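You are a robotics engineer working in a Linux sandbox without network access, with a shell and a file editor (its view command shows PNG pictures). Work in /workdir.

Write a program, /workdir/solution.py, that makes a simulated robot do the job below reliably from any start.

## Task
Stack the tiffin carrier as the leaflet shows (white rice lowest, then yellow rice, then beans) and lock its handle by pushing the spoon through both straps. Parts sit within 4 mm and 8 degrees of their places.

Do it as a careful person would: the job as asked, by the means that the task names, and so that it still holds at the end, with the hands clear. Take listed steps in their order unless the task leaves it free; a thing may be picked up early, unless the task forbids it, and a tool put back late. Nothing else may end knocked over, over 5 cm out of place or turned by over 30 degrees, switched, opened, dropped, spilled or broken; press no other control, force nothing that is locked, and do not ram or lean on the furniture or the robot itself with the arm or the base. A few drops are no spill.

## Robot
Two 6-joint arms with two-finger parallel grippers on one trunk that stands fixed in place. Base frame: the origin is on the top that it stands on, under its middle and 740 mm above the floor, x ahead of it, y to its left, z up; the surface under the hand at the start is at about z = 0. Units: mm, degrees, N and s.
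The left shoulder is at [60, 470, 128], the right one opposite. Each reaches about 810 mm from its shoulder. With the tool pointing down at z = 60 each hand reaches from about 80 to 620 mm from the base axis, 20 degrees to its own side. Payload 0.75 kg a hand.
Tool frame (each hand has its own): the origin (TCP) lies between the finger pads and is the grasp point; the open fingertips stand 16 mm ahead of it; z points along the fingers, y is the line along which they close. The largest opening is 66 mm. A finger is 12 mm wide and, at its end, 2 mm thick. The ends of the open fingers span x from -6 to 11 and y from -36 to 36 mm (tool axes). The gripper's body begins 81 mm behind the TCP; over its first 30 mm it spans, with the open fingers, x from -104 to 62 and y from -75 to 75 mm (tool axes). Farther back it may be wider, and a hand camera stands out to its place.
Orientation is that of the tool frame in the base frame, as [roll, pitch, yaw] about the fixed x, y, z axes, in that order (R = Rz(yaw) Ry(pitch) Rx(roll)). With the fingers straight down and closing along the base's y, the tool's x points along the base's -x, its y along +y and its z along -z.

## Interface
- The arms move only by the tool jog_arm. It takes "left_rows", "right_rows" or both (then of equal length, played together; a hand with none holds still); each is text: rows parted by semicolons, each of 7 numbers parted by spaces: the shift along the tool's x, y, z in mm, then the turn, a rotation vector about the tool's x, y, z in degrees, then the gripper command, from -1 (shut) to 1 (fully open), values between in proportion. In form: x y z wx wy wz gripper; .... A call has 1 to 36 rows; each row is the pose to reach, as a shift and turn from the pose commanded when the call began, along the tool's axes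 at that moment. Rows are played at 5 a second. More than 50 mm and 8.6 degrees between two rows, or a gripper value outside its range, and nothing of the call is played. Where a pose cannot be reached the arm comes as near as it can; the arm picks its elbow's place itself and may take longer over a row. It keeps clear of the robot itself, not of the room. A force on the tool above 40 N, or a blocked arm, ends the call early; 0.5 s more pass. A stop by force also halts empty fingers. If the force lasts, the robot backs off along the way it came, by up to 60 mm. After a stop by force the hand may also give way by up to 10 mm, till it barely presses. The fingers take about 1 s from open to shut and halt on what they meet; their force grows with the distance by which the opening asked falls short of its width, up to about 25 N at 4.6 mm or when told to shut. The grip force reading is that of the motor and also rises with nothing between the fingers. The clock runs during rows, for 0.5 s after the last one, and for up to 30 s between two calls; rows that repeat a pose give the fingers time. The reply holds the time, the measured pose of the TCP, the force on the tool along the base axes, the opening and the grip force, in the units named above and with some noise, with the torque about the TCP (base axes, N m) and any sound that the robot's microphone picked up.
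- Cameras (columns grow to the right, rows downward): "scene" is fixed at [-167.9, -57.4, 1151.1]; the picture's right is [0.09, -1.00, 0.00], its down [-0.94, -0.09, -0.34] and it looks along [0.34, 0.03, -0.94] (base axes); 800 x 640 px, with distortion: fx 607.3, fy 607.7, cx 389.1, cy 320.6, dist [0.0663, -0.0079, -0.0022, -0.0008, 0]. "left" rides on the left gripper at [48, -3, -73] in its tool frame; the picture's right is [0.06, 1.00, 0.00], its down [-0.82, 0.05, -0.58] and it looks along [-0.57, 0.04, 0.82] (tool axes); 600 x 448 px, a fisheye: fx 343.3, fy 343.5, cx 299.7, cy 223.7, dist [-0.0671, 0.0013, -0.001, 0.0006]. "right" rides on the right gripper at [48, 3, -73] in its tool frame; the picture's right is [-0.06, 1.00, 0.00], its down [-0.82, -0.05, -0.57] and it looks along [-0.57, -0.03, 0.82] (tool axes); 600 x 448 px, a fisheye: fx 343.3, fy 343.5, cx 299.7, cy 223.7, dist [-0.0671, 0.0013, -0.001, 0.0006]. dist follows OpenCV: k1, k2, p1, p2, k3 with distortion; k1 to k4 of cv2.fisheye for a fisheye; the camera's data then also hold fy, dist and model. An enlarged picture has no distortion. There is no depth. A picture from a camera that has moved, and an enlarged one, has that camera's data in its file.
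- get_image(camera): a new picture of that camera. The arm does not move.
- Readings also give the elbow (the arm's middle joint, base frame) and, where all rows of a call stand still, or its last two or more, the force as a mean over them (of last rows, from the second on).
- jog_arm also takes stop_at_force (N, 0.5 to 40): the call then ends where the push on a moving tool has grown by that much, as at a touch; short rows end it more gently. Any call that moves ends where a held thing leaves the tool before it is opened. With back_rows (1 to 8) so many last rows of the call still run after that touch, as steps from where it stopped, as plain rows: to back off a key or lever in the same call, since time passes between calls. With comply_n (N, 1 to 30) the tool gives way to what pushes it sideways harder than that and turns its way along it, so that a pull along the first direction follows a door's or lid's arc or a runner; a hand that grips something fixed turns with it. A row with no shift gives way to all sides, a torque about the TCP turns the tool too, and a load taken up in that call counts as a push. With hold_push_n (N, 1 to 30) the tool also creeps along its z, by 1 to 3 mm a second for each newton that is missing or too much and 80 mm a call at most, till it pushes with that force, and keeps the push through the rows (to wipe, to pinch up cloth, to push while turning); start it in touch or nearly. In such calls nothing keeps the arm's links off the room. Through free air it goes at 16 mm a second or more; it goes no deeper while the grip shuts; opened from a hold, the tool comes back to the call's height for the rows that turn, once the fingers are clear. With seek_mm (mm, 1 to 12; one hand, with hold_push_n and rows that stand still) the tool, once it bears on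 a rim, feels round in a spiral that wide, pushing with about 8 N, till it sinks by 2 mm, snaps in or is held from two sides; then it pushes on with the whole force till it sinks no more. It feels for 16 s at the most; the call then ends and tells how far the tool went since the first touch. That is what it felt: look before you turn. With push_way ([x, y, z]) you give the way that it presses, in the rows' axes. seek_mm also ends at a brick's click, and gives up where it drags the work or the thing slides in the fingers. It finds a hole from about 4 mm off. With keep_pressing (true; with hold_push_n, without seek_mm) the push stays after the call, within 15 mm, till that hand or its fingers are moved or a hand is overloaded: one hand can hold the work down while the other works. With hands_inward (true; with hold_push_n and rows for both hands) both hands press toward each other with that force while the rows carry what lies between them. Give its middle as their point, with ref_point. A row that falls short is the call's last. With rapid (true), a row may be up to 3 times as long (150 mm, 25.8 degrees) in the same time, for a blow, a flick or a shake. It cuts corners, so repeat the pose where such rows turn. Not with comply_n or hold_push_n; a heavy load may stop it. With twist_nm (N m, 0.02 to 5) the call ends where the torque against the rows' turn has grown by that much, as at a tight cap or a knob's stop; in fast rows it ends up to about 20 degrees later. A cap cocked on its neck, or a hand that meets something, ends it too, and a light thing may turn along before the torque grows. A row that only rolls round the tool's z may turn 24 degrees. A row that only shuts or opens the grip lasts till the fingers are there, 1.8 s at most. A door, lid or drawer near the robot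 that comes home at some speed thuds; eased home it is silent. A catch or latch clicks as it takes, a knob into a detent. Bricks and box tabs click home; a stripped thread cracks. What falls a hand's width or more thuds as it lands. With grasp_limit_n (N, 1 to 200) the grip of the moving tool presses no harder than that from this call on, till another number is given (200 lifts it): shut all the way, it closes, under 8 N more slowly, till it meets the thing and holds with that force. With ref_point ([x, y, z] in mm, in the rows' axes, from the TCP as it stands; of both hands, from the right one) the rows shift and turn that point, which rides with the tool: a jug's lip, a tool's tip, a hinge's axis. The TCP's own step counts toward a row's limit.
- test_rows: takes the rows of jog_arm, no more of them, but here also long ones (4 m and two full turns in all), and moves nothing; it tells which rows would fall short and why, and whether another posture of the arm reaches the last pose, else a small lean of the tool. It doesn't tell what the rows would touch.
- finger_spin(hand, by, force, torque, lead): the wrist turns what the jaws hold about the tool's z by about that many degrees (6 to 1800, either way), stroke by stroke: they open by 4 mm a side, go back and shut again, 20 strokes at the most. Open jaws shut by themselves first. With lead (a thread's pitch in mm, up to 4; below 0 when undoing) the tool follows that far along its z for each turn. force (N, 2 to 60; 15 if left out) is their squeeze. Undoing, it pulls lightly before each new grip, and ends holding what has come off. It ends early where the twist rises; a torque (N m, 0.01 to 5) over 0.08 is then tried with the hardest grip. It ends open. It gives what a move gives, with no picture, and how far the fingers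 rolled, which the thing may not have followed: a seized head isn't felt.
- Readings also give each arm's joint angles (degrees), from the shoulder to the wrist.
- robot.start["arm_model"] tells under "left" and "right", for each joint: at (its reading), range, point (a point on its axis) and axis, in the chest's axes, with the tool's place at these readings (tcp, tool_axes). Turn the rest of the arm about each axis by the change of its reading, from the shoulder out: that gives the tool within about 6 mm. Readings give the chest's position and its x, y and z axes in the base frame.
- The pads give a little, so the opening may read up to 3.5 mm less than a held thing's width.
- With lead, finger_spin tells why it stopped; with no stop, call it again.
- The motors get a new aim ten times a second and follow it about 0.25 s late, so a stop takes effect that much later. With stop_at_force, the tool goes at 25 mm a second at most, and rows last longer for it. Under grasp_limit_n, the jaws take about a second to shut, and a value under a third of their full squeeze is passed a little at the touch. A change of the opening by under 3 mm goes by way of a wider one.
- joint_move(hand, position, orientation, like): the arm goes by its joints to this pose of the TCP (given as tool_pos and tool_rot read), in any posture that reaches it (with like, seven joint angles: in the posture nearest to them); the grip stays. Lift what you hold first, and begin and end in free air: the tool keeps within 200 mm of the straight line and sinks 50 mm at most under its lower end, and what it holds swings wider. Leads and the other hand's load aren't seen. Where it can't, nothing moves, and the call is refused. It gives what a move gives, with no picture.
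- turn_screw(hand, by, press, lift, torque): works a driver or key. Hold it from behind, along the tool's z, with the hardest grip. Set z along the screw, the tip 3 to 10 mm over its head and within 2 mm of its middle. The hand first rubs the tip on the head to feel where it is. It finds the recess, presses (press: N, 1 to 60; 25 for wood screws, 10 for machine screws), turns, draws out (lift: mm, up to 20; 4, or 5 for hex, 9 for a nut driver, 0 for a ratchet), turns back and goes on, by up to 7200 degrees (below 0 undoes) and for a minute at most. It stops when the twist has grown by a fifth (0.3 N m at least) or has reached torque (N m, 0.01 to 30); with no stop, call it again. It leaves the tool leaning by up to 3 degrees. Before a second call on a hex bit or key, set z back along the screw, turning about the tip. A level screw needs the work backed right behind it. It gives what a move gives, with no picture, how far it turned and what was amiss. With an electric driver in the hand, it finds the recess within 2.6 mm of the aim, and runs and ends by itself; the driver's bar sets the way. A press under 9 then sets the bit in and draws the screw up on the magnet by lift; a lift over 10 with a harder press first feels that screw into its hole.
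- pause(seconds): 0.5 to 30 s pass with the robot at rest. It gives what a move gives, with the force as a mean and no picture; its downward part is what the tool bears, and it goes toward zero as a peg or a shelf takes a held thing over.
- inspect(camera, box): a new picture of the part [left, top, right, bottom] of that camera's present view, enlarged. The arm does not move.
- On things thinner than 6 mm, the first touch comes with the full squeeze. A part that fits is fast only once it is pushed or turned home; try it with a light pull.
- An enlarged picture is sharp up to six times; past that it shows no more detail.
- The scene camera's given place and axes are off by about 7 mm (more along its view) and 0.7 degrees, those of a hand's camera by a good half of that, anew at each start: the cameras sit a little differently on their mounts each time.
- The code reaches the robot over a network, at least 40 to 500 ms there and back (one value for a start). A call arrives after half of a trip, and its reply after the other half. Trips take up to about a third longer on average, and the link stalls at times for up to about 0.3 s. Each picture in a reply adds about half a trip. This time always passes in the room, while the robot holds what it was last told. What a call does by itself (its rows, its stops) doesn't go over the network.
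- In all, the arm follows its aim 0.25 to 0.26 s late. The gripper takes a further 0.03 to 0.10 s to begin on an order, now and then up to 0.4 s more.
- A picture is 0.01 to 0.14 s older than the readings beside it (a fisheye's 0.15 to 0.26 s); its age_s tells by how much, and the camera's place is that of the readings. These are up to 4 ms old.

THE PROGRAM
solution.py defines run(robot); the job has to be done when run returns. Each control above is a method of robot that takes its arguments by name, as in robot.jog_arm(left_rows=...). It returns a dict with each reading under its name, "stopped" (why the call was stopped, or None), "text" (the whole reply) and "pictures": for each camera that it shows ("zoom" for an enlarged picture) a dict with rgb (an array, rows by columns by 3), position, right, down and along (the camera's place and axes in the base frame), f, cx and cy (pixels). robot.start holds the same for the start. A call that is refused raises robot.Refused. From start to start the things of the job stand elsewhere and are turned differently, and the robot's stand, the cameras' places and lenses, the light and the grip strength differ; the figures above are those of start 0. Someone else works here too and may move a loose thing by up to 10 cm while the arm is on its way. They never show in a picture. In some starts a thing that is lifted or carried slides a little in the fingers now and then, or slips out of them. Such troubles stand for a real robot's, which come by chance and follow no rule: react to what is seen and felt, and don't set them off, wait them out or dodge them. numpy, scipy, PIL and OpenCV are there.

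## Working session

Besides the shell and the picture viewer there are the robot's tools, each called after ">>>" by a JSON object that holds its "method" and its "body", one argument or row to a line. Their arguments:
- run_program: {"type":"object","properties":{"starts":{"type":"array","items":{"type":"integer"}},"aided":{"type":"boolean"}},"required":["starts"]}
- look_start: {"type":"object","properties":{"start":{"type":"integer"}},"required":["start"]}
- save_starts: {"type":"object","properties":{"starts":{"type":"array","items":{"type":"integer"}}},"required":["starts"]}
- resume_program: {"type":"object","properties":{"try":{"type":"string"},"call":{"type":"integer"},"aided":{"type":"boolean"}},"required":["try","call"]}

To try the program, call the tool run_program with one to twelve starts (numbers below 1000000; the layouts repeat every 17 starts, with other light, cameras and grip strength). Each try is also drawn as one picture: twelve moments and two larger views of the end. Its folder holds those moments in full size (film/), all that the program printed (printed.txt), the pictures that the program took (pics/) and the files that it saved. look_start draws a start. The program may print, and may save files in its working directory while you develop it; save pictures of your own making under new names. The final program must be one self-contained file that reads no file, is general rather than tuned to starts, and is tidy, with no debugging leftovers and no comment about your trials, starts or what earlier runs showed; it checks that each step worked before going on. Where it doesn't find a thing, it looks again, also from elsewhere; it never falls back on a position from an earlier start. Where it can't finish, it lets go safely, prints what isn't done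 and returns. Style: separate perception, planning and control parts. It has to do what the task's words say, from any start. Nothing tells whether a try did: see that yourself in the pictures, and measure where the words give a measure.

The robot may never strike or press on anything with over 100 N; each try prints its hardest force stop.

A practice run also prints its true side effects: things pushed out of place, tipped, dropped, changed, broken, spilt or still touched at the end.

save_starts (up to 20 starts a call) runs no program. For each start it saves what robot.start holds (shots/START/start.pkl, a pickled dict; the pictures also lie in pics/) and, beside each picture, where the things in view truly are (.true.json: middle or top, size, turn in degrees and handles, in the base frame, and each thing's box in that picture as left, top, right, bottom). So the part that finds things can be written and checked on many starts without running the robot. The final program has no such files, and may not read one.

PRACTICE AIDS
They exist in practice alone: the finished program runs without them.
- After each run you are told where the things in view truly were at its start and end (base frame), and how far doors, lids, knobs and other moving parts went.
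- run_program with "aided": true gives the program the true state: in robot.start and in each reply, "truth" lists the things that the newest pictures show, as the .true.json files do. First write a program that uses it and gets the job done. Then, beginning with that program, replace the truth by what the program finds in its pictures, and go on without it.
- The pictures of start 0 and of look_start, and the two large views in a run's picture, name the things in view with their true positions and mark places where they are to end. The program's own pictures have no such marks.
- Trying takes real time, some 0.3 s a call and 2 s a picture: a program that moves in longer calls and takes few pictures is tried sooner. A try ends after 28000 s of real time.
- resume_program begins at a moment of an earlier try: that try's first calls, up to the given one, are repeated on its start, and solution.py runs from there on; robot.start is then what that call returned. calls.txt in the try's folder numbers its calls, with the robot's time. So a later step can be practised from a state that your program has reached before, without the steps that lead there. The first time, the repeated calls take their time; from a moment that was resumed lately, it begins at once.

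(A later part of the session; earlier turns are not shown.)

```bash
cd /workdir && cat src/80_job.py dev/suffix.py dev/lib.py dev/truth.py dev/t_plan.py dev/mont.py dev/layouts.py
```

```text
# ----------------------------------------------------------------------------
# Control: the job
# ----------------------------------------------------------------------------

ON_TABLE = variance(25, 25, 0.3, 0.15, 0.15, 12)
MOVED = variance(12, 12, 0, 0, 0, 8)
SLIPPED = variance(3, 3, 3, 5, 5, 5)
CREEP = variance(0.2, 0.2, 0.2, 0.25, 0.25, 0.25)
STRAP_TIPS = box_corners((-STRAP_OUT, STRAP_OUT), (-9, 9), (HOLE_LOW - 5, STRAP_TOP))


def hovering(hand, bearing, radius=230.0, height=290.0, lean=0.0):
    """Tool pose at a bearing from the shoulder, counted toward the other arm."""
    yaw = bearing if hand == "right" else -bearing
    return grasp(SHOULDERS[hand] * [1, 1, 0] + apply(turn(Z, yaw), (radius, 0, height)), yaw, lean)


class Job:
    def __init__(self, robot):
        self.room = Room(robot.start)
        self.eyes = Eyes(robot, self.room)
        self.arms = {hand: Arm(robot, self.room, hand) for hand in HANDS}
        self.placed = []

    # Getting about

    def go(self, hand, T):
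        arm = self.arms[hand]
        arm.travel(T, self.room.things(but=[arm.load]) + self.room.arm(other(hand)))

    def park(self, hand):
        home = hovering(hand, 0)
        if norm(self.room.tool(hand)[:3, 3] - home[:3, 3]) > 40:
            self.arms[hand].jaws = 1.0
            self.go(hand, home)

    # Taking a part

    def obstacles(self, part):
        return self.room.things(but=[part.name] + ["block"] * (part is SPOON))

    def plan(self, part):
        """The next transfer of a part, and whether it ends in the carrier."""
        planner = GripPlanner(part, self.obstacles(part))
        sources = table_sites(part, self.room.pose(part.name))
        targets = carrier_sites(part, self.room.pose("frame"))
        direct = planner.direct(sources, targets)
        if direct is None or direct.cost > 4.5:
            relay = planner.relay(sources, targets)
            if relay and (direct is None or relay.cost < direct.cost - 2):
                return relay, False
        if direct is None:
            raise Trouble(f"no grip takes the {part.name} to the carrier")
        return direct, True

    def pick(self, part, transfer):
        """Grip a part and lift it. False if it is no longer where the plan had it."""
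        room, name, hand = self.room, part.name, transfer.hand
        arm, planned = self.arms[hand], room.pose(part.name)
        grip = inverse(planned) @ transfer.source.pose @ transfer.grip
        self.park(other(hand))
        arm.jaws = part.opening / 33 - 1
        self.go(hand, planned @ grip @ shift(0, 0, -APPROACH))
        tolerance = np.array([3.0, 2.0, 1.8, 2.0, 3.0, 3.0])
        for back in (APPROACH, 28, 0):
            if back < APPROACH:
                arm.slide(room.pose(name) @ grip @ shift(0, 0, -back))
            for _ in range(3):
                seen = self.eyes.look(hand, [name], margin=20, jolts={name: MOVED})
                drift = to_step(inverse(planned) @ room.pose(name))
                if not seen or norm(drift[:3]) > 20 or (abs(drift[5]) > 12 and part is not LID):
                    arm.slide(room.tool(hand) @ shift(0, 0, back - APPROACH))
                    if not seen:
                        self.search(name)
                    return False
                step = to_step(inverse(room.tool(hand)) @ room.pose(name) @ grip)
                if back or (np.abs(step) < tolerance).all():
                    break
                arm.nudge(room.tool(hand), step, tolerance)
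        width = arm.set_jaws(0)
        if not max(part.width - 5, 0.7) < width < part.width + 3:
            arm.set_jaws(part.opening)
            arm.slide(room.tool(hand) @ shift(0, 0, -APPROACH))
            room.loosen(name, MOVED / 9)
            raise Trouble(f"the fingers missed the {name}")
        room.hand_over(name, hand)
        room.loosen(name, variance(1.5, 1.5, 1, 1.5, 1.5, 2))
        room.loosen((hand, "play"), Room.PLAY / 2)
        arm.slide(shift(0, 0, LIFT + 8) @ room.tool(hand), pace=5)
        self.check_hold(part, hand)
        return True

    def check_hold(self, part, hand):
        """See how a part lies in the fingers."""
        self.room.loosen(part.name, CREEP)
        if self.room.opening[hand] < max(part.width - 6, 0.7) or not self.eyes.look(
                hand, [part.name], jolts={part.name: SLIPPED}):
            raise Trouble(f"the {part.name} is no longer in the hand")

    def tool_for(self, part, T):
        """The tool pose that brings a held part to T."""
        return T @ inverse(self.room.poses[part.name])

    def turned_as_held(self, part, transfer):
        """From the planned pose of a part to its pose as it is held: a turn that leaves it the same."""
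        planned = inverse(transfer.grip)
        return min((turn(Z, a) for a in part.turns),
                   key=lambda T: norm(to_step(inverse(planned @ T) @ self.room.poses[part.name])[3:]))

    def release(self, part, hand, back):
        arm = self.arms[hand]
        self.room.hand_over(part.name, None)
        arm.set_jaws(part.opening)
        arm.sag = arm.bare_sag
        self.room.loosen(part.name, variance(1, 1, 1.5, 1.5, 1.5, 1.5))
        self.room.loosen((hand, "play"), Room.PLAY / 2)
        arm.slide(self.room.tool(hand) @ shift(0, 0, -back), pace=5)

    def set_down(self, part, hand, spot):
        """Stand a held part on the table."""
        arm = self.arms[hand]
        self.go(hand, self.tool_for(part, shift(0, 0, LIFT) @ spot))
        self.check_hold(part, hand)
        arm.slide(self.tool_for(part, shift(0, 0, 10) @ spot), pace=5)
        arm.sag = arm.bare_sag
        arm.slide(self.tool_for(part, shift(0, 0, -4) @ spot), pace=2.5, touching=True)
        self.release(part, hand, APPROACH)
        T = self.room.pose(part.name)
        self.room.put(part.name, standing(*T[:2, 3], heading(T[:3, 0])) @ part.rest, variance(4, 4, 0.5, 1, 0.5, 3))
        self.eyes.look(hand, [part.name], jolts={part.name: MOVED})

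    # Putting a part in

    def post_watcher(self, part, transfer):
        """Bring the free hand to where its camera sees the part go in."""
        room, watcher = self.room, other(transfer.hand)
        frame = room.pose("frame")
        sweep = [arm_bodies(transfer.hand, joints(transfer.hand, T), part.opening)
                 for T in transfer.target.tools(transfer.grip)]
        points = apply(frame, np.r_[STRAP_TIPS, ring(52, STRAP_TOP + 10, 8), ring(52, part.seat + 30, 8)])
        target = apply(frame, (0, 0, 165))
        options = [(cost + 2.5 * (unit(eye - target) @ frame[:3, 0]) ** 2 + 2 * abs(unit(eye - target)[2] - 0.5), T, eye)
                   for cost, T, eye in viewpoints(watcher, target, (250, 310, 380, 460), (20, 30, 42, 55))]
        obstacles = room.things() + room.arm(transfer.hand) + sum(sweep, [])
        obstacles += [(part.shape, T) for T in transfer.target.way]
        self.arms[watcher].jaws = 1.0
        self.go(watcher, best_viewpoint(watcher, options, points, sweep[0] + sweep[-2], obstacles))
        if not self.eyes.look(watcher, ["frame"], margin=25, jolts={"frame": MOVED}):
            self.search("frame")
            raise Trouble("the frame is not where it was")

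    def watch(self, part, hand, own=True):
        """Look at a held part and the straps, with one or both cameras."""
        room, name = self.room, part.name
        if room.opening[hand] < max(part.width - 6, 0.7):
            raise Trouble(f"the {name} is no longer in the hand")
        room.loosen(name, CREEP)
        focus = np.r_[apply(room.pose(name), part.shape.skin), apply(room.pose("frame"), STRAP_TIPS)]
        seen = self.eyes.look(other(hand), ["frame", name], focus, jolts={name: SLIPPED})
        if own or name not in seen:
            seen += self.eyes.look(hand, [name, "frame"], focus, jolts={name: SLIPPED})
        if name not in seen:
            raise Trouble(f"the {name} is not to be seen in the hand")

    def miss(self, part, goal, point=np.eye(4)):
        """The step that would bring a point of a part to where it is with the part at its goal."""
        return to_step(inverse(self.room.pose(part.name) @ point) @ self.room.pose("frame") @ goal @ point)

    def move_part(self, part, hand, goal, **options):
        self.arms[hand].slide(self.tool_for(part, self.room.pose("frame") @ goal), **options)

    def steer(self, part, hand, goal, tolerance, point=np.eye(4), tries=6, touching=False):
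        """Bring a held part to a goal in the frame's axes, by sight."""
        tolerance = np.array(tolerance, float)
        for attempt in range(tries + 1):
            self.watch(part, hand, own=attempt == 0 or part is SPOON)
            step = self.miss(part, goal, point)
            if (np.abs(step) < tolerance * (1 + attempt / 10)).all():
                return True
            if attempt < tries:
                self.arms[hand].nudge(self.room.pose(part.name) @ point, step, tolerance, touching)
        return False

    def thread(self, part, hand, home):
        """Lower a tier, the lid or the handle between and over the straps to its seat."""
        def at(z):
            return shift(0, 0, z - part.seat) @ home

        arm = self.arms[hand]
        loops = shift(0, 0, STRAP_TOP - part.entry)
        yaw = 90 if part is LID else 1.8
        self.steer(part, hand, at(STRAP_TOP + 9), (1.5, 3, 3.5, 2, 1.5, 1.5 * yaw))
        for _ in range(6):
            self.move_part(part, hand, at(part.entry + 5), pace=4)
            self.steer(part, hand, at(part.entry + 5), (0.9, 1.8, 2.5, 2, 1.5, yaw), loops)
            self.move_part(part, hand, at(part.entry - 13), pace=3, touching=True)
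            self.watch(part, hand)
            if all(apply(inverse(self.room.pose("frame")) @ self.room.pose(part.name), (x, 0, 0))[2] < part.entry - 4
                   for x in (-56, 56)):
                break
        else:
            raise Trouble(f"the {part.name} does not go over the straps")
        for z in np.linspace(part.entry - 13, part.seat + 8, int((part.entry - part.seat + 20) / 42) + 1)[1:]:
            self.move_part(part, hand, at(z), pace=5)
            self.steer(part, hand, at(z), (1.5, 1.5, 5, 2.5, 2, 1.5 * yaw), tries=2)
        arm.sag = arm.bare_sag
        self.move_part(part, hand, at(part.seat - 3), pace=2.5, touching=True)
        self.watch(part, hand)

    def lock(self, part, hand, home):
        """Push the spoon through both straps."""
        def at(tip):
            return home @ shift(tip - SPOON_TIP - SPOON_HOME, 0, 1)

        tip = shift(SPOON_TIP, 0, 0)
        for before, beyond in ((PLATE_END + 3, STRAP_IN - 14), (-STRAP_IN + 8, -STRAP_OUT - 12)):
            self.move_part(part, hand, at(before + 6), pace=5)
            self.steer(part, hand, at(before), (3, 1.2, 0.8, 5, 1.0, 1.2), tip)
            self.move_part(part, hand, at(beyond), pace=3, touching=True)
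            self.watch(part, hand)
        self.move_part(part, hand, home, pace=3, touching=True)
        self.steer(part, hand, home, (1.2, 3, 3, 8, 3, 3), touching=True)

    def insert(self, part, transfer):
        room, hand = self.room, transfer.hand
        home = inverse(room.pose("frame")) @ transfer.target.pose @ self.turned_as_held(part, transfer)
        home = standing(0, 0, heading(home[:3, 0]) if part is LID else 180 * (home[0, 0] < 0)) @ carrier_way(part)[-1]
        self.post_watcher(part, transfer)
        self.go(hand, self.tool_for(part, room.pose("frame") @ home @ inverse(carrier_way(part)[-1]) @ carrier_way(part)[0]))
        (self.lock if part is SPOON else self.thread)(part, hand, home)
        self.release(part, hand, BACK_OFF)
        arm = self.arms[hand]
        rise = max(STRAP_TOP + 25 - room.tool(hand)[2, 3], 15)
        arm.slide(shift(0, 0, rise) @ room.tool(hand), pace=10)
        self.eyes.look(other(hand), ["frame", part.name], apply(room.pose(part.name), part.shape.skin), jolts={part.name: SLIPPED})
        print("placed", part.name, self.miss(part, home).round(1))

    def add(self, part):
        """Bring one part from the table into the carrier."""
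        for _ in range(8):
            transfer, last = self.plan(part)
            if not self.pick(part, transfer):
                continue
            if last:
                return self.insert(part, transfer)
            self.set_down(part, transfer.hand, transfer.target.pose @ self.turned_as_held(part, transfer))
        raise Trouble(f"the {part.name} could not be brought in")

    def run(self):
        for hand in HANDS:
            self.eyes.calibrate(hand)
        self.survey()
        for part in PARTS:
            self.add(part)
            self.placed.append(part)
        for hand in HANDS:
            self.park(hand)


def run(robot):
    job = Job(robot)
    try:
        job.run()
    except Trouble as trouble:
        print("Not done:", trouble)


# ======== development only ========
import pickle, time as _time, traceback
np.set_printoptions(precision=1, suppress=True, linewidth=200)
_NAMES={'tiffin carrier frame':'frame','deep tiffin tier':'white rice','medium tiffin tier':'yellow rice','shallow tiffin tier':'beans','tiffin lid':'lid','carrier handle':'handle','locking spoon':'spoon','spoon block':'block','leaflet':'leaflet'}
_S=dict(n=0,t=0,truth={},fresh={},file=None,fits=[],moves=[],job=None)
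def log(*a):
    if _S['file'] is None: _S['file']=open('log.txt','w')
    print(f"[{_S['n']:3d} {_S['t']:5.0f}]",*a,file=_S['file'],flush=True)
class _Spy:
    def __init__(s,robot):
        s._r=robot; s.start=robot.start; s.Refused=robot.Refused; s._note(robot.start)
    def _note(s,r):
        _S['t']=r.get('time',_S['t'])
        if r.get('truth') is not None:
            tr=r['truth']; tr=tr if isinstance(tr,list) else sum(tr.values(),[])
            _S['fresh']={_NAMES.get(o['name'],o['name']):o for o in tr}; _S['truth'].update(_S['fresh'])
    def __getattr__(s,k):
        f=getattr(s._r,k)
        def g(**kw):
            r=f(**kw); _S['n']+=1; s._note(r); _S['last']=r
            if r.get('stopped'): log('STOPPED',r['text'][:600])
            elif 'sound' in r and r['sound']: log('SOUND',r['sound'])
            return r
        return g
def _wrap(cls,name,before=None,after=None):
    f=getattr(cls,name)
    def g(self,*a,**k):
        x=before(self,*a,**k) if before else None
        r=f(self,*a,**k)
        if after: after(self,r,x,*a,**k)
        return r
    setattr(cls,name,g)
def _overlay(pic,fit,ok):
    if not hasattr(pic,'im'): pic.im=pic.rgb[:,:,::-1].copy()
    if fit.count:
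        px=pic.project(apply(fit.T,fit.points))
        for p,w in zip(px,fit.support):
            cv2.circle(pic.im,tuple(int(v) for v in p*16),14,((0,255,0) if ok else (255,255,0)) if w>0.35 else (0,0,255),-1,cv2.LINE_AA,4)
    cv2.putText(pic.im,str(_S['n']),(4,16),0,0.55,(0,255,255),1)
    cv2.imwrite(f"ov_{_S['n']:03d}.jpg",pic.im,[1,88])
def _fit_after(self,fit,x,hand,name,picture,extra=0):
    room=self.room; guess=inverse(room.camera(hand))@room.pose(name); d=to_step(inverse(guess)@fit.T)
    log(f"   fit {hand[0]} {name:11s} q{fit.quality:.2f} n{fit.count:3d} d{d} sd{np.sqrt(np.diag(room.spread(hand,name)+extra))}")
    _overlay(picture,fit,fit.quality>=self.GOOD_FIT)
    _S['fits'].append(dict(n=_S['n'],hand=hand,name=name,guess=guess,T=fit.T,q=fit.quality,count=fit.count,info=fit.information,spread=room.spread(hand,name)+extra,
        cam=room.camera(hand),read=dict(room.q),poses={n:room.pose(n) for n in room.poses},holder=dict(room.holder),joints={h:room.joints(h) for h in HANDS},opening=dict(room.opening),truth=_S['fresh']))
_wrap(Eyes,'fit',after=_fit_after)
def _follow_after(self,r,x,path,touching=False,**k):
    room=self.room; want=path[-1]-x; got=room.joints(self.hand)-x
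    e=to_step(inverse(pose(None,tool_pose(self.hand,path[-1])[:3,3]))@pose(None,room.tool(self.hand)[:3,3]))[:3]
    L=_S['last']
    with np.printoptions(precision=2):
        log(f" move {self.hand[0]} {len(path):2d} want{want} miss{got-want} xyz{e.round(1)} sag{self.sag} F{np.round(L[self.hand+'_wrist_force'])} w{L[self.hand+'_grip_width']}")
    _S['moves'].append(dict(n=_S['n'],hand=self.hand,want=want,got=got,q=room.q[self.hand],sag=self.sag,slack=self.slack,load=self.load,touching=touching,last=path[-1]-(path[-2] if len(path)>1 else x)))
_wrap(Arm,'follow',before=lambda s,*a,**k:s.room.joints(s.hand),after=_follow_after)
_wrap(Arm,'set_jaws',after=lambda s,r,x,o:log(' jaws',s.hand,o,'->',r))
def _true_rel(name):
    a,b=_S['truth'].get('frame'),_S['fresh'].get(name)
    if not a or not b: return ''
    F=standing(a['centre'][0],a['centre'][1],a['yaw'])
    return f"true c{apply(inverse(F),b['centre'])} yaw{wrap(b['yaw']-a['yaw'],180):.0f} tilt{b['tilt']}"
def _watch_after(self,r,x,part,hand,own=True):
    T=inverse(self.room.pose('frame'))@self.room.pose(part.name); c=(part.shape.low+part.shape.high)/2*[0,0,1]
    e=Rotation.from_matrix(T[:3,:3]).as_euler('xyz',degrees=True); e[2]=wrap(e[2],180)
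    log(f"  WATCH {part.name} est c{apply(T,c)} rpy{e} z{T[2,3]:.1f} {_true_rel(part.name)}")
_wrap(Job,'watch',after=_watch_after)
for _n in ('pick','insert','set_down','release','post_watcher','park','steer','search'):
    if hasattr(Job,_n): _wrap(Job,_n,before=lambda s,*a,_n=_n,**k:log('==',_n,*[getattr(v,'name',v) for v in a if isinstance(v,(str,Part))]))
_wrap(Job,'plan',after=lambda s,r,x,part:log('== plan',part.name,r[0].hand,f'cost {r[0].cost:.1f} tilt {180-tilt_of(r[0].grip):.0f} at',apply(r[0].grip,FINGERTIP),'last',r[1],r[0].target.pose[:3,3]))
_wrap(Job,'__init__',after=lambda s,r,x,robot:_S.update(job=s))
def _truth_pose(name):
    o=_S['truth'][name]; c=o['centre']
    return standing(c[0],c[1],o['yaw'],c[2]+3 if name=='spoon' else 0)
if not hasattr(Job,'survey'):
    def _survey(self):
        room=self.room
        for hand in HANDS:
            for bearing in (0,25,50,75,100):
                self.go(hand,hovering(hand,bearing,230,290,-15)); self.eyes.wide(hand)
                for name in list(_S['fresh']):
                    if name not in SHAPES: continue
                    T=_truth_pose(name); c=apply(inverse(room.camera(hand))@T,(0,0,30))
                    if name in ('leaflet','block'): room.put(name,T,ON_TABLE*0); continue
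                    if name in room.poses or np.degrees(np.arctan2(abs(c[0]),c[2]))>22 or norm(c)>560: continue
                    room.put(name,T@from_step([3,-3,0,0,0,3]),variance(8,8,.3,.15,.15,5))
                    self.eyes.look(hand,[name],margin=40)
            self.park(hand)
        for name in _S['truth']:
            if name in SHAPES and name not in room.poses: room.put(name,_truth_pose(name),variance(8,8,.3,.15,.15,5)); log('unseen',name)
        for name in room.poses: log('survey',name,to_step(inverse(_truth_pose(name))@room.pose(name)))
    Job.survey=_survey
    def _search(self,name):
        log('== search',name); self.eyes.wide('left'); self.eyes.wide('right'); self.room.put(name,_truth_pose(name),variance(5,5,.3,.15,.15,4))
    Job.search=_search
_run=run
def run(robot):
    t0=_time.time()
    try: _run(_Spy(robot))
    except Exception: print(traceback.format_exc()[-900:]); log(traceback.format_exc())
    pickle.dump((_S['fits'],_S['moves']),open('log.pkl','wb'))
    print(f"calls {_S['n']} sim {_S['t']:.0f}s real {_time.time()-t0:.0f}s")
import glob, json, pickle, os, sys
_src=''.join(open(f).read() for f in sorted(glob.glob('/workdir/src/*.py')))
exec(compile(_src,'solution_all','exec'),globals())
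def load(f):
    d=json.load(open(f[:-4]+'.json')); d['rgb']=cv2.imread(f)[:,:,::-1]; return Picture(d)
def overlay(pic,fits,scale=1):
    im=cv2.resize(pic.rgb[:,:,::-1],None,fx=scale,fy=scale,interpolation=cv2.INTER_CUBIC).copy()
    for shape,T,bl in fits:
        s=EdgeSearch(pic,shape,T,bl,np.eye(6)*1e-4)
        if not s.count: continue
        for p,w in zip(s.pixels,s.support(np.zeros(6))):
            c=tuple(int(v) for v in ((p+0.5)*scale-0.5)*16)
            cv2.circle(im,c,18,(0,255,0) if w>0.35 else (0,0,255),-1,cv2.LINE_AA,4)
    return im
def mont(ims,cols,out,sc=1):
    ims=[cv2.resize(i,None,fx=sc,fy=sc,interpolation=cv2.INTER_AREA) for i in ims] if sc!=1 else ims
    H=max(i.shape[0] for i in ims);W=max(i.shape[1] for i in ims)
    M=np.zeros(((len(ims)+cols-1)//cols*H,cols*W,3),np.uint8)
    for k,i in enumerate(ims):
        r,c=divmod(k,cols); M[r*H:r*H+i.shape[0],c*W:c*W+i.shape[1]]=i
    cv2.imwrite(out,M)
np.set_printoptions(precision=2,suppress=True,linewidth=180)
from lib import *
from layouts import L
NAMES={'tiffin carrier frame':'frame','deep tiffin tier':'white rice','medium tiffin tier':'yellow rice','shallow tiffin tier':'beans','tiffin lid':'lid','carrier handle':'handle','locking spoon':'spoon','spoon block':'block','leaflet':'leaflet'}
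def layout(s):
    P={}
    for n,o in L[s%17].items():
        c=o['centre']; P[NAMES[n]]=standing(c[0],c[1],o['yaw'],26 if n=='locking spoon' else 0)
    if 'block' not in P: P['block']=P['spoon']@shift(7,0,-26)
    return P
from truth import *
import time
def home(h): return joints(h,grasp(SHOULDERS[h]*[1,1,0]+[220,0,300],0))
def desc(t,part):
    a=joints(t.hand,t.source.pose@t.grip); b=joints(t.hand,t.target.way[0]@t.grip)
    return f"{t.hand[0]} c{t.cost:.1f} tilt{180-tilt_of(t.grip):.0f} m{joint_margin(a):.0f}/{joint_margin(b):.0f}"
for s in map(int,sys.argv[1:]):
    P=layout(s); out=[]; t0=time.time()
    for part in PARTS:
        ob=[(SHAPES[n],T) for n,T in P.items() if n!=part.name and not (part is SPOON and n=='block')]+[(STAND,np.eye(4))]
        gp=GripPlanner(part,ob)
        src,tg=table_sites(part,P[part.name]),carrier_sites(part,P['frame'])
        t=gp.direct(src,tg); txt=part.name[:3]+':'+(desc(t,part) if t else '-')
        if t is None or t.cost>5:
            r=gp.relay(src,tg)
            txt+=' RELAY '+(desc(r,part)+str(r.target.pose[:2,3]) if r else 'NONE')
            if r:
                t=gp.direct(table_sites(part,r.target.pose),tg); txt+=' then '+desc(t,part)
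        if t:
            try:
                t1=time.time(); rp=RoutePlanner(t.hand,part.width,ob+arm_bodies(other(t.hand),home(other(t.hand)),66),(part.shape,inverse(t.grip)))
                st=rp.route(joints(t.hand,t.source.way[0]@t.grip),joints(t.hand,t.target.way[0]@t.grip)); txt+=f' r{len(st)}({time.time()-t1:.0f}s)'
            except Trouble as e: txt+=' NOROUTE'
        P[part.name]=(t.target.pose if t else P['frame']@shift(0,0,part.seat))
        out.append(txt)
    print(s,f'{time.time()-t0:.0f}s',' | '.join(out),flush=True)
import cv2,sys,numpy as np
out=sys.argv[1]; cols=int(sys.argv[2]); sc=float(sys.argv[3])
ims=[cv2.imread(f) for f in sys.argv[4:]]
ims=[cv2.resize(i,None,fx=sc,fy=sc,interpolation=cv2.INTER_AREA if sc<1 else cv2.INTER_CUBIC) for i in ims]
H=max(i.shape[0] for i in ims);W=max(i.shape[1] for i in ims)
rows=(len(ims)+cols-1)//cols
M=np.zeros((rows*H,cols*W,3),np.uint8)
for k,(i,f) in enumerate(zip(ims,sys.argv[4:])):
    r,c=divmod(k,cols); M[r*H:r*H+i.shape[0],c*W:c*W+i.shape[1]]=i
    cv2.putText(M,f.split('/')[-1][:-4],(c*W+3,r*H+12),0,0.45,(0,255,255),1)
cv2.imwrite(out,M)
import json,glob,pickle
import numpy as np
L={}
for s in range(17):
    t={}
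    for f in glob.glob(f'/workdir/shots/{s}/pics/*.true.json'):
        d=json.load(open(f))
        for o in (d if isinstance(d,list) else d.get('things',d)):
            t[o['name']]=o
    L[s]=t
if __name__=='__main__':
    print(json.dumps(L[0],indent=0)[:1500])
    for s,t in L.items():
        print(s,' | '.join(f"{n[:14]} {o.get('centre',o.get('middle'))[0]:.0f},{o.get('centre',o.get('middle'))[1]:.0f},{o.get('yaw',0):.0f}" for n,o in sorted(t.items())))
```

```bash
cd /workdir && ls runs/012_start12 runs/012_start12/pics | head -60; ls shots/0 shots/0/pics; python3 dev/layouts.py
```

```text
runs/012_start12:
calls.txt
film
film.png
log.pkl
log.txt
ov_003.jpg
ov_004.jpg
ov_007.jpg
ov_010.jpg
ov_011.jpg
ov_014.jpg
ov_017.jpg
ov_027.jpg
ov_028.jpg
ov_035.jpg
ov_037.jpg
ov_039.jpg
ov_041.jpg
ov_044.jpg
ov_046.jpg
ov_051.jpg
ov_052.jpg
ov_054.jpg
ov_056.jpg
ov_057.jpg
ov_059.jpg
ov_060.jpg
ov_062.jpg
ov_063.jpg
ov_065.jpg
ov_066.jpg
ov_068.jpg
ov_069.jpg
ov_071.jpg
ov_072.jpg
ov_076.jpg
ov_079.jpg
ov_081.jpg
ov_083.jpg
ov_086.jpg
ov_088.jpg
ov_093.jpg
ov_094.jpg
ov_096.jpg
ov_098.jpg
ov_099.jpg
ov_101.jpg
ov_103.jpg
ov_105.jpg
ov_106.jpg
ov_108.jpg
ov_109.jpg
ov_111.jpg
ov_113.jpg
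ov_114.jpg
ov_116.jpg
ov_118.jpg
ov_119.jpg
ov_123.jpg
shots/0:
pics
start.pkl

shots/0/pics:
000_left.json
000_left.png
000_left.true.json
000_right.json
000_right.png
000_right.true.json
000_scene.json
000_scene.png
000_scene.true.json
{
"tiffin carrier frame": {
"name": "tiffin carrier frame",
"centre": [
229.0,
-57.0,
92.0
],
"size": [
116.0,
116.0,
185.0
],
"yaw": -44.0,
"tilt": 0,
"foot_top_z": [
0.0,
185.0
],
"box": [
-44,
-5,
42,
112
]
},
"deep tiffin tier": {
"name": "deep tiffin tier",
"centre": [
328.0,
-232.0,
29.0
],
"size": [
124.0,
104.0,
58.0
],
"yaw": -95.0,
"tilt": 0,
"foot_top_z": [
0.0,
58.0
],
"box": [
-52,
85,
-16,
156
]
},
"medium tiffin tier": {
"name": "medium tiffin tier",
"centre": [
278.0,
173.0,
25.0
],
"size": [
124.0,
104.0,
50.0
],
"yaw": 11.0,
"tilt": 0,
"foot_top_z": [
0.0,
50.0
],
"box": [
26,
-4,
134,
123
]
},
"shallow tiffin tier": {
"name": "shallow tiffin tier",
"centre": [
408.0,
-34.0,
21.0
],
"size": [
124.0,
104.0,
42.0
],
"yaw": 143.0,
"tilt": 0,
"foot_top_z": [
0.0,
42.0
],
"box": [
-19,
113,
37,
191
]
},
"tiffin lid": {
"name": "tiffin lid",
"centre": [
309.0,
-496.0,
12.0
],
"size": [
106.0,
106.0,
24.0
],
"yaw": 117.0,
"tilt": 0,
"foot_top_z": [
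0.0,
24.0
]
},
"carrier handle": {
"name": "carrier handle",
"centre": [
445.0,
255.0,
29.0
],
"size": [
132.0,
34.0,
58.0
],
"yaw": 108.0,
"tilt": 0,
"foot_top_z": [
0.0,
58.0
]
},
"locking spoon": {
"name": "locking spoon",
"centre": [
193.0,
-303.0,
23.0
],
"size": [
199.0,
29.0,
7.0
],
"yaw": -116.0,
"tilt": 0,
"foot_top_z": [
19.0,
26.0
]
},
"spoon block": {
"name": "spoon block",
"centre": [
190.0,
-310.0,
12.0
],
"size": [
110.0,
50.0,
24.0
],
"yaw": -116.0,
"tilt": 0,
"foot_top_z": [
0.0,
24.0
]
},
"leaflet": {
"
0 carrier handle 445,255,108 | deep tiffin ti 328,-232,-95 | leaflet 595,-393,-91 | locking spoon 193,-303,-116 | medium tiffin  278,173,11 | shallow tiffin 408,-34,143 | spoon block 190,-310,-116 | tiffin carrier 229,-57,-44 | tiffin lid 309,-496,117
1 carrier handle 516,306,-31 | deep tiffin ti 245,15,-180 | leaflet 625,-238,-97 | locking spoon 159,-272,-70 | medium tiffin  380,474,61 | shallow tiffin 115,199,-57 | spoon block 161,-278,-70 | tiffin carrier 419,81,178 | tiffin lid 322,-211,-52
2 carrier handle 242,312,141 | deep tiffin ti 159,-52,80 | leaflet 528,-236,-95 | locking spoon 64,-258,-93 | medium tiffin  266,472,-158 | shallow tiffin 203,165,22 | spoon block 63,-265,-93 | tiffin carrier 393,138,102 | tiffin lid 307,-100,0
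3 carrier handle 595,72,-25 | deep tiffin ti 227,-84,153 | leaflet 604,-248,-93 | locking spoon 256,-310,-120 | medium tiffin  484,261,31 | shallow tiffin 240,141,124 | spoon block 252,-316,-120 | tiffin carrier 406,-13,15 | tiffin lid 401,-355,-90
4 carrier handle 484,159,95 | deep tiffin ti 200,-96,-98 | leaflet 658,-228,-91 | locking spoon 264,-348,-77 | medium tiffin  468,377,64 | shallow tiffin 279,286,131 | spoon block 265,-355,-77 | tiffin carrier 359,40,166 | tiffin lid 374,-184,-178
5 carrier handle 365,248,14 | deep tiffin ti 206,-128,95 | leaflet 579,-233,-92 | locking spoon 287,-357,-109 | medium tiffin  379,419,-61 | shallow tiffin 74,232,60 | spoon block 284,-364,-109 | tiffin carrier 252,69,-59 | tiffin lid 358,-119,59
6 carrier handle 269,169,94 | deep tiffin ti 207,-183,-92 | leaflet 657,-263,-90 | locking spoon 231,-397,-114 | medium tiffin  275,377,-149 | shallow tiffin 231,-21,-53 | spoon block 228,-403,-114 | tiffin carrier 407,138,169 | tiffin lid 434,-372,156
7 carrier handle 472,198,109 | deep tiffin ti 222,-17,-172 | leaflet 604,-165,-92 | locking spoon 228,-349,-69 | medium tiffin  271,416,64 | shallow tiffin 152,202,-117 | spoon block 231,-356,-69 | tiffin carrier 377,42,-91 | tiffin lid 391,-123,-59
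8 carrier handle 253,303,15 | deep tiffin ti 387,-53,-152 | leaflet 612,-202,-90 | locking spoon 142,-152,-98 | medium tiffin  360,470,172 | shallow tiffin 469,120,29 | spoon block 141,-159,-98 | tiffin carrier 276,141,-77 | tiffin lid 312,-250,-137
9 carrier handle 261,111,19 | deep tiffin ti 168,-12,167 | leaflet 651,-204,-90 | locking spoon 295,-271,-97 | medium tiffin  272,491,175 | shallow tiffin 328,330,-101 | spoon block 294,-278,-97 | tiffin carrier 425,-102,160 | tiffin lid 415,-344,19
10 carrier handle 340,279,-39 | deep tiffin ti 194,-116,-2 | leaflet 555,-321,-86 | locking spoon 298,-323,-89 | medium tiffin  252,409,-175 | shallow tiffin 523,15,146 | spoon block 298,-330,-89 | tiffin carrier 211,66,106 | tiffin lid 350,-115,-8
11 carrier handle 464,347,-83 | deep tiffin ti 292,29,-171 | leaflet 620,-247,-100 | locking spoon 132,-142,-117 | medium tiffin  406,522,-177 | shallow tiffin 230,338,-91 | tiffin carrier 335,186,13 | tiffin lid 355,-178,-58
12 carrier handle 348,103,6 | deep tiffin ti 497,144,101 | leaflet 647,-182,-94 | locking spoon 284,-215,-113 | medium tiffin  502,346,90 | shallow tiffin 310,241,-155 | spoon block 281,-222,-113 | tiffin carrier 180,-15,-11 | tiffin lid 421,-85,173
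13 carrier handle 405,291,126 | deep tiffin ti 170,-124,-43 | leaflet 584,-310,-88 | locking spoon 239,-398,-109 | medium tiffin  236,342,85 | shallow tiffin 282,112,86 | spoon block 237,-405,-109 | tiffin carrier 499,26,-84 | tiffin lid 381,-358,-48
14 carrier handle 432,122,-178 | deep tiffin ti 152,-121,12 | leaflet 563,-216,-92 | locking spoon 183,-333,-69 | medium tiffin  224,399,-159 | shallow tiffin 131,236,103 | spoon block 185,-340,-69 | tiffin carrier 270,76,2 | tiffin lid 315,-336,-93
15 carrier handle 323,339,19 | deep tiffin ti 244,-63,84 | leaflet 492,-119,-94 | locking spoon 118,-296,-124 | medium tiffin  95,312,-172 | shallow tiffin 263,172,-90 | spoon block 114,-302,-124 | tiffin carrier 97,143,43 | tiffin lid 269,-341,14
16 carrier handle 159,166,32 | deep tiffin ti 412,-397,-16 | leaflet 655,-271,-90 | locking spoon 286,-196,-96 | medium tiffin  323,440,71 | shallow tiffin 223,-6,104 | spoon block 286,-203,-96 | tiffin carrier 401,-5,-112 | tiffin lid 401,-191,16
```

```bash
cd /workdir && ls runs/012_start12/pics | head -40; head -30 runs/012_start12/calls.txt | cut -c1-160; python3 dev/mont.py dev/m0.png 4 0.8 $(ls runs/012_start12/pics/*_left.png runs/012_start12/pics/*_right.png | sort | head -12)
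```

```text
000_left.json
000_left.png
000_right.json
000_right.png
000_scene.json
000_scene.png
003_zoom.json
003_zoom.png
004_zoom.json
004_zoom.png
007_left.json
007_left.png
008_zoom.json
008_zoom.png
010_left.json
010_left.png
011_zoom.json
011_zoom.png
012_zoom.json
012_zoom.png
015_left.json
015_left.png
016_zoom.json
016_zoom.png
018_left.json
018_left.png
019_zoom.json
019_zoom.png
022_left.json
022_left.png
026_right.json
026_right.png
029_right.json
029_right.png
031_right.json
031_right.png
032_zoom.json
032_zoom.png
033_zoom.json
033_zoom.png
1 0.9 s joint_move
2 1.7 s joint_move
3 1.9 s inspect
4 2.2 s inspect
5 6.7 s jog_arm
6 6.8 s get_image
7 7.0 s inspect
8 9.5 s jog_arm
9 9.7 s get_image
10 9.9 s inspect
11 10.3 s inspect
12 12.8 s jog_arm
13 12.9 s get_image
14 13.1 s inspect
15 15.7 s jog_arm
16 15.8 s get_image
17 16.0 s inspect
18 18.6 s jog_arm
19 18.8 s get_image
20 24.6 s jog_arm
21 28.6 s jog_arm
22 28.7 s get_image
23 31.1 s jog_arm
24 31.2 s get_image
25 33.6 s jog_arm
26 33.8 s get_image
27 34.0 s inspect
28 34.3 s inspect
29 36.6 s jog_arm
30 36.8 s get_image
```

View /workdir/dev/m0.png

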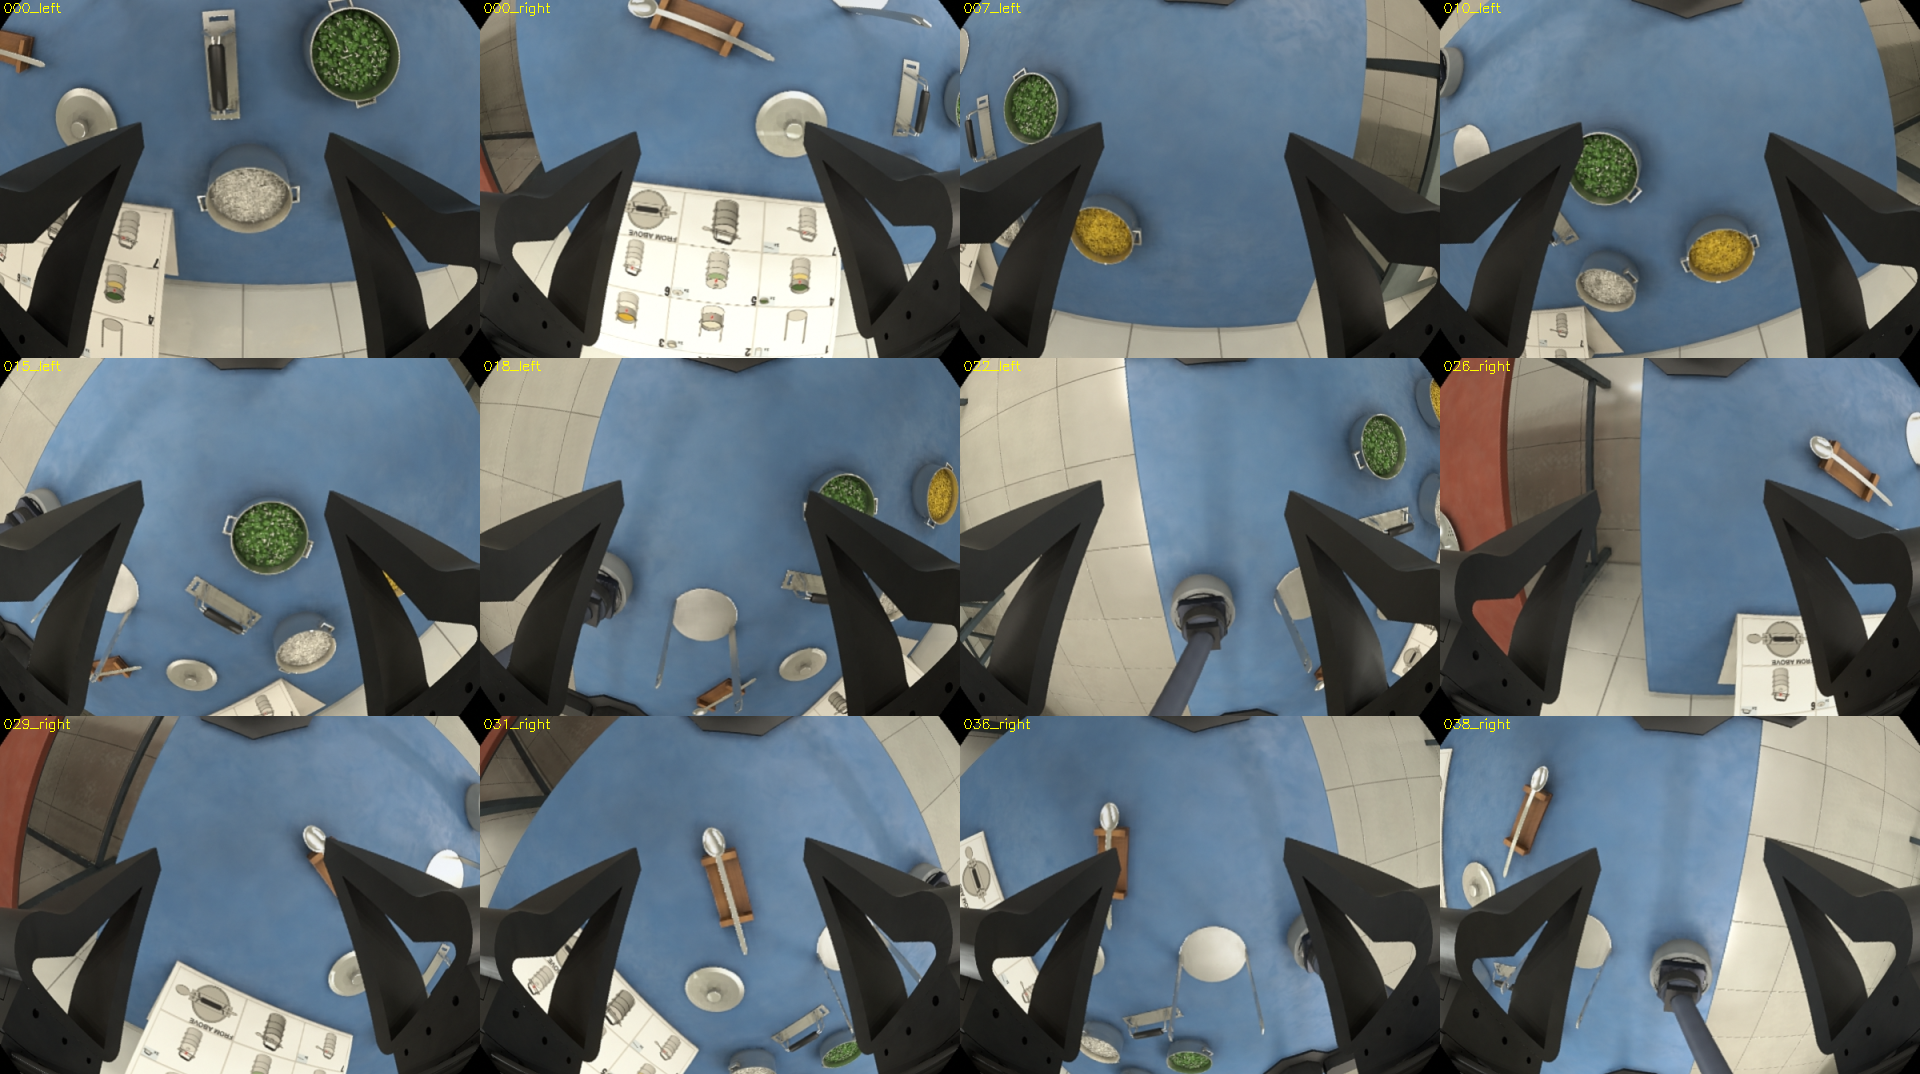

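```bash
cd /workdir && python3 dev/mont.py dev/m0.png 6 0.5 $(for s in 0 1 2 3 4 5 6 7 8 9 10 11 13 14 15 16 17 18 20 34 35 37; do echo shots/$s/pics/000_left.png; done) && python3 dev/mont.py dev/m1.png 6 0.4 $(for s in 0 1 2 3 4 5 6 7 8 9 10 11 13 14 15 16 17 18 20 34 35 37; do echo shots/$s/pics/000_scene.png; done)
```

```text
(no output)
```

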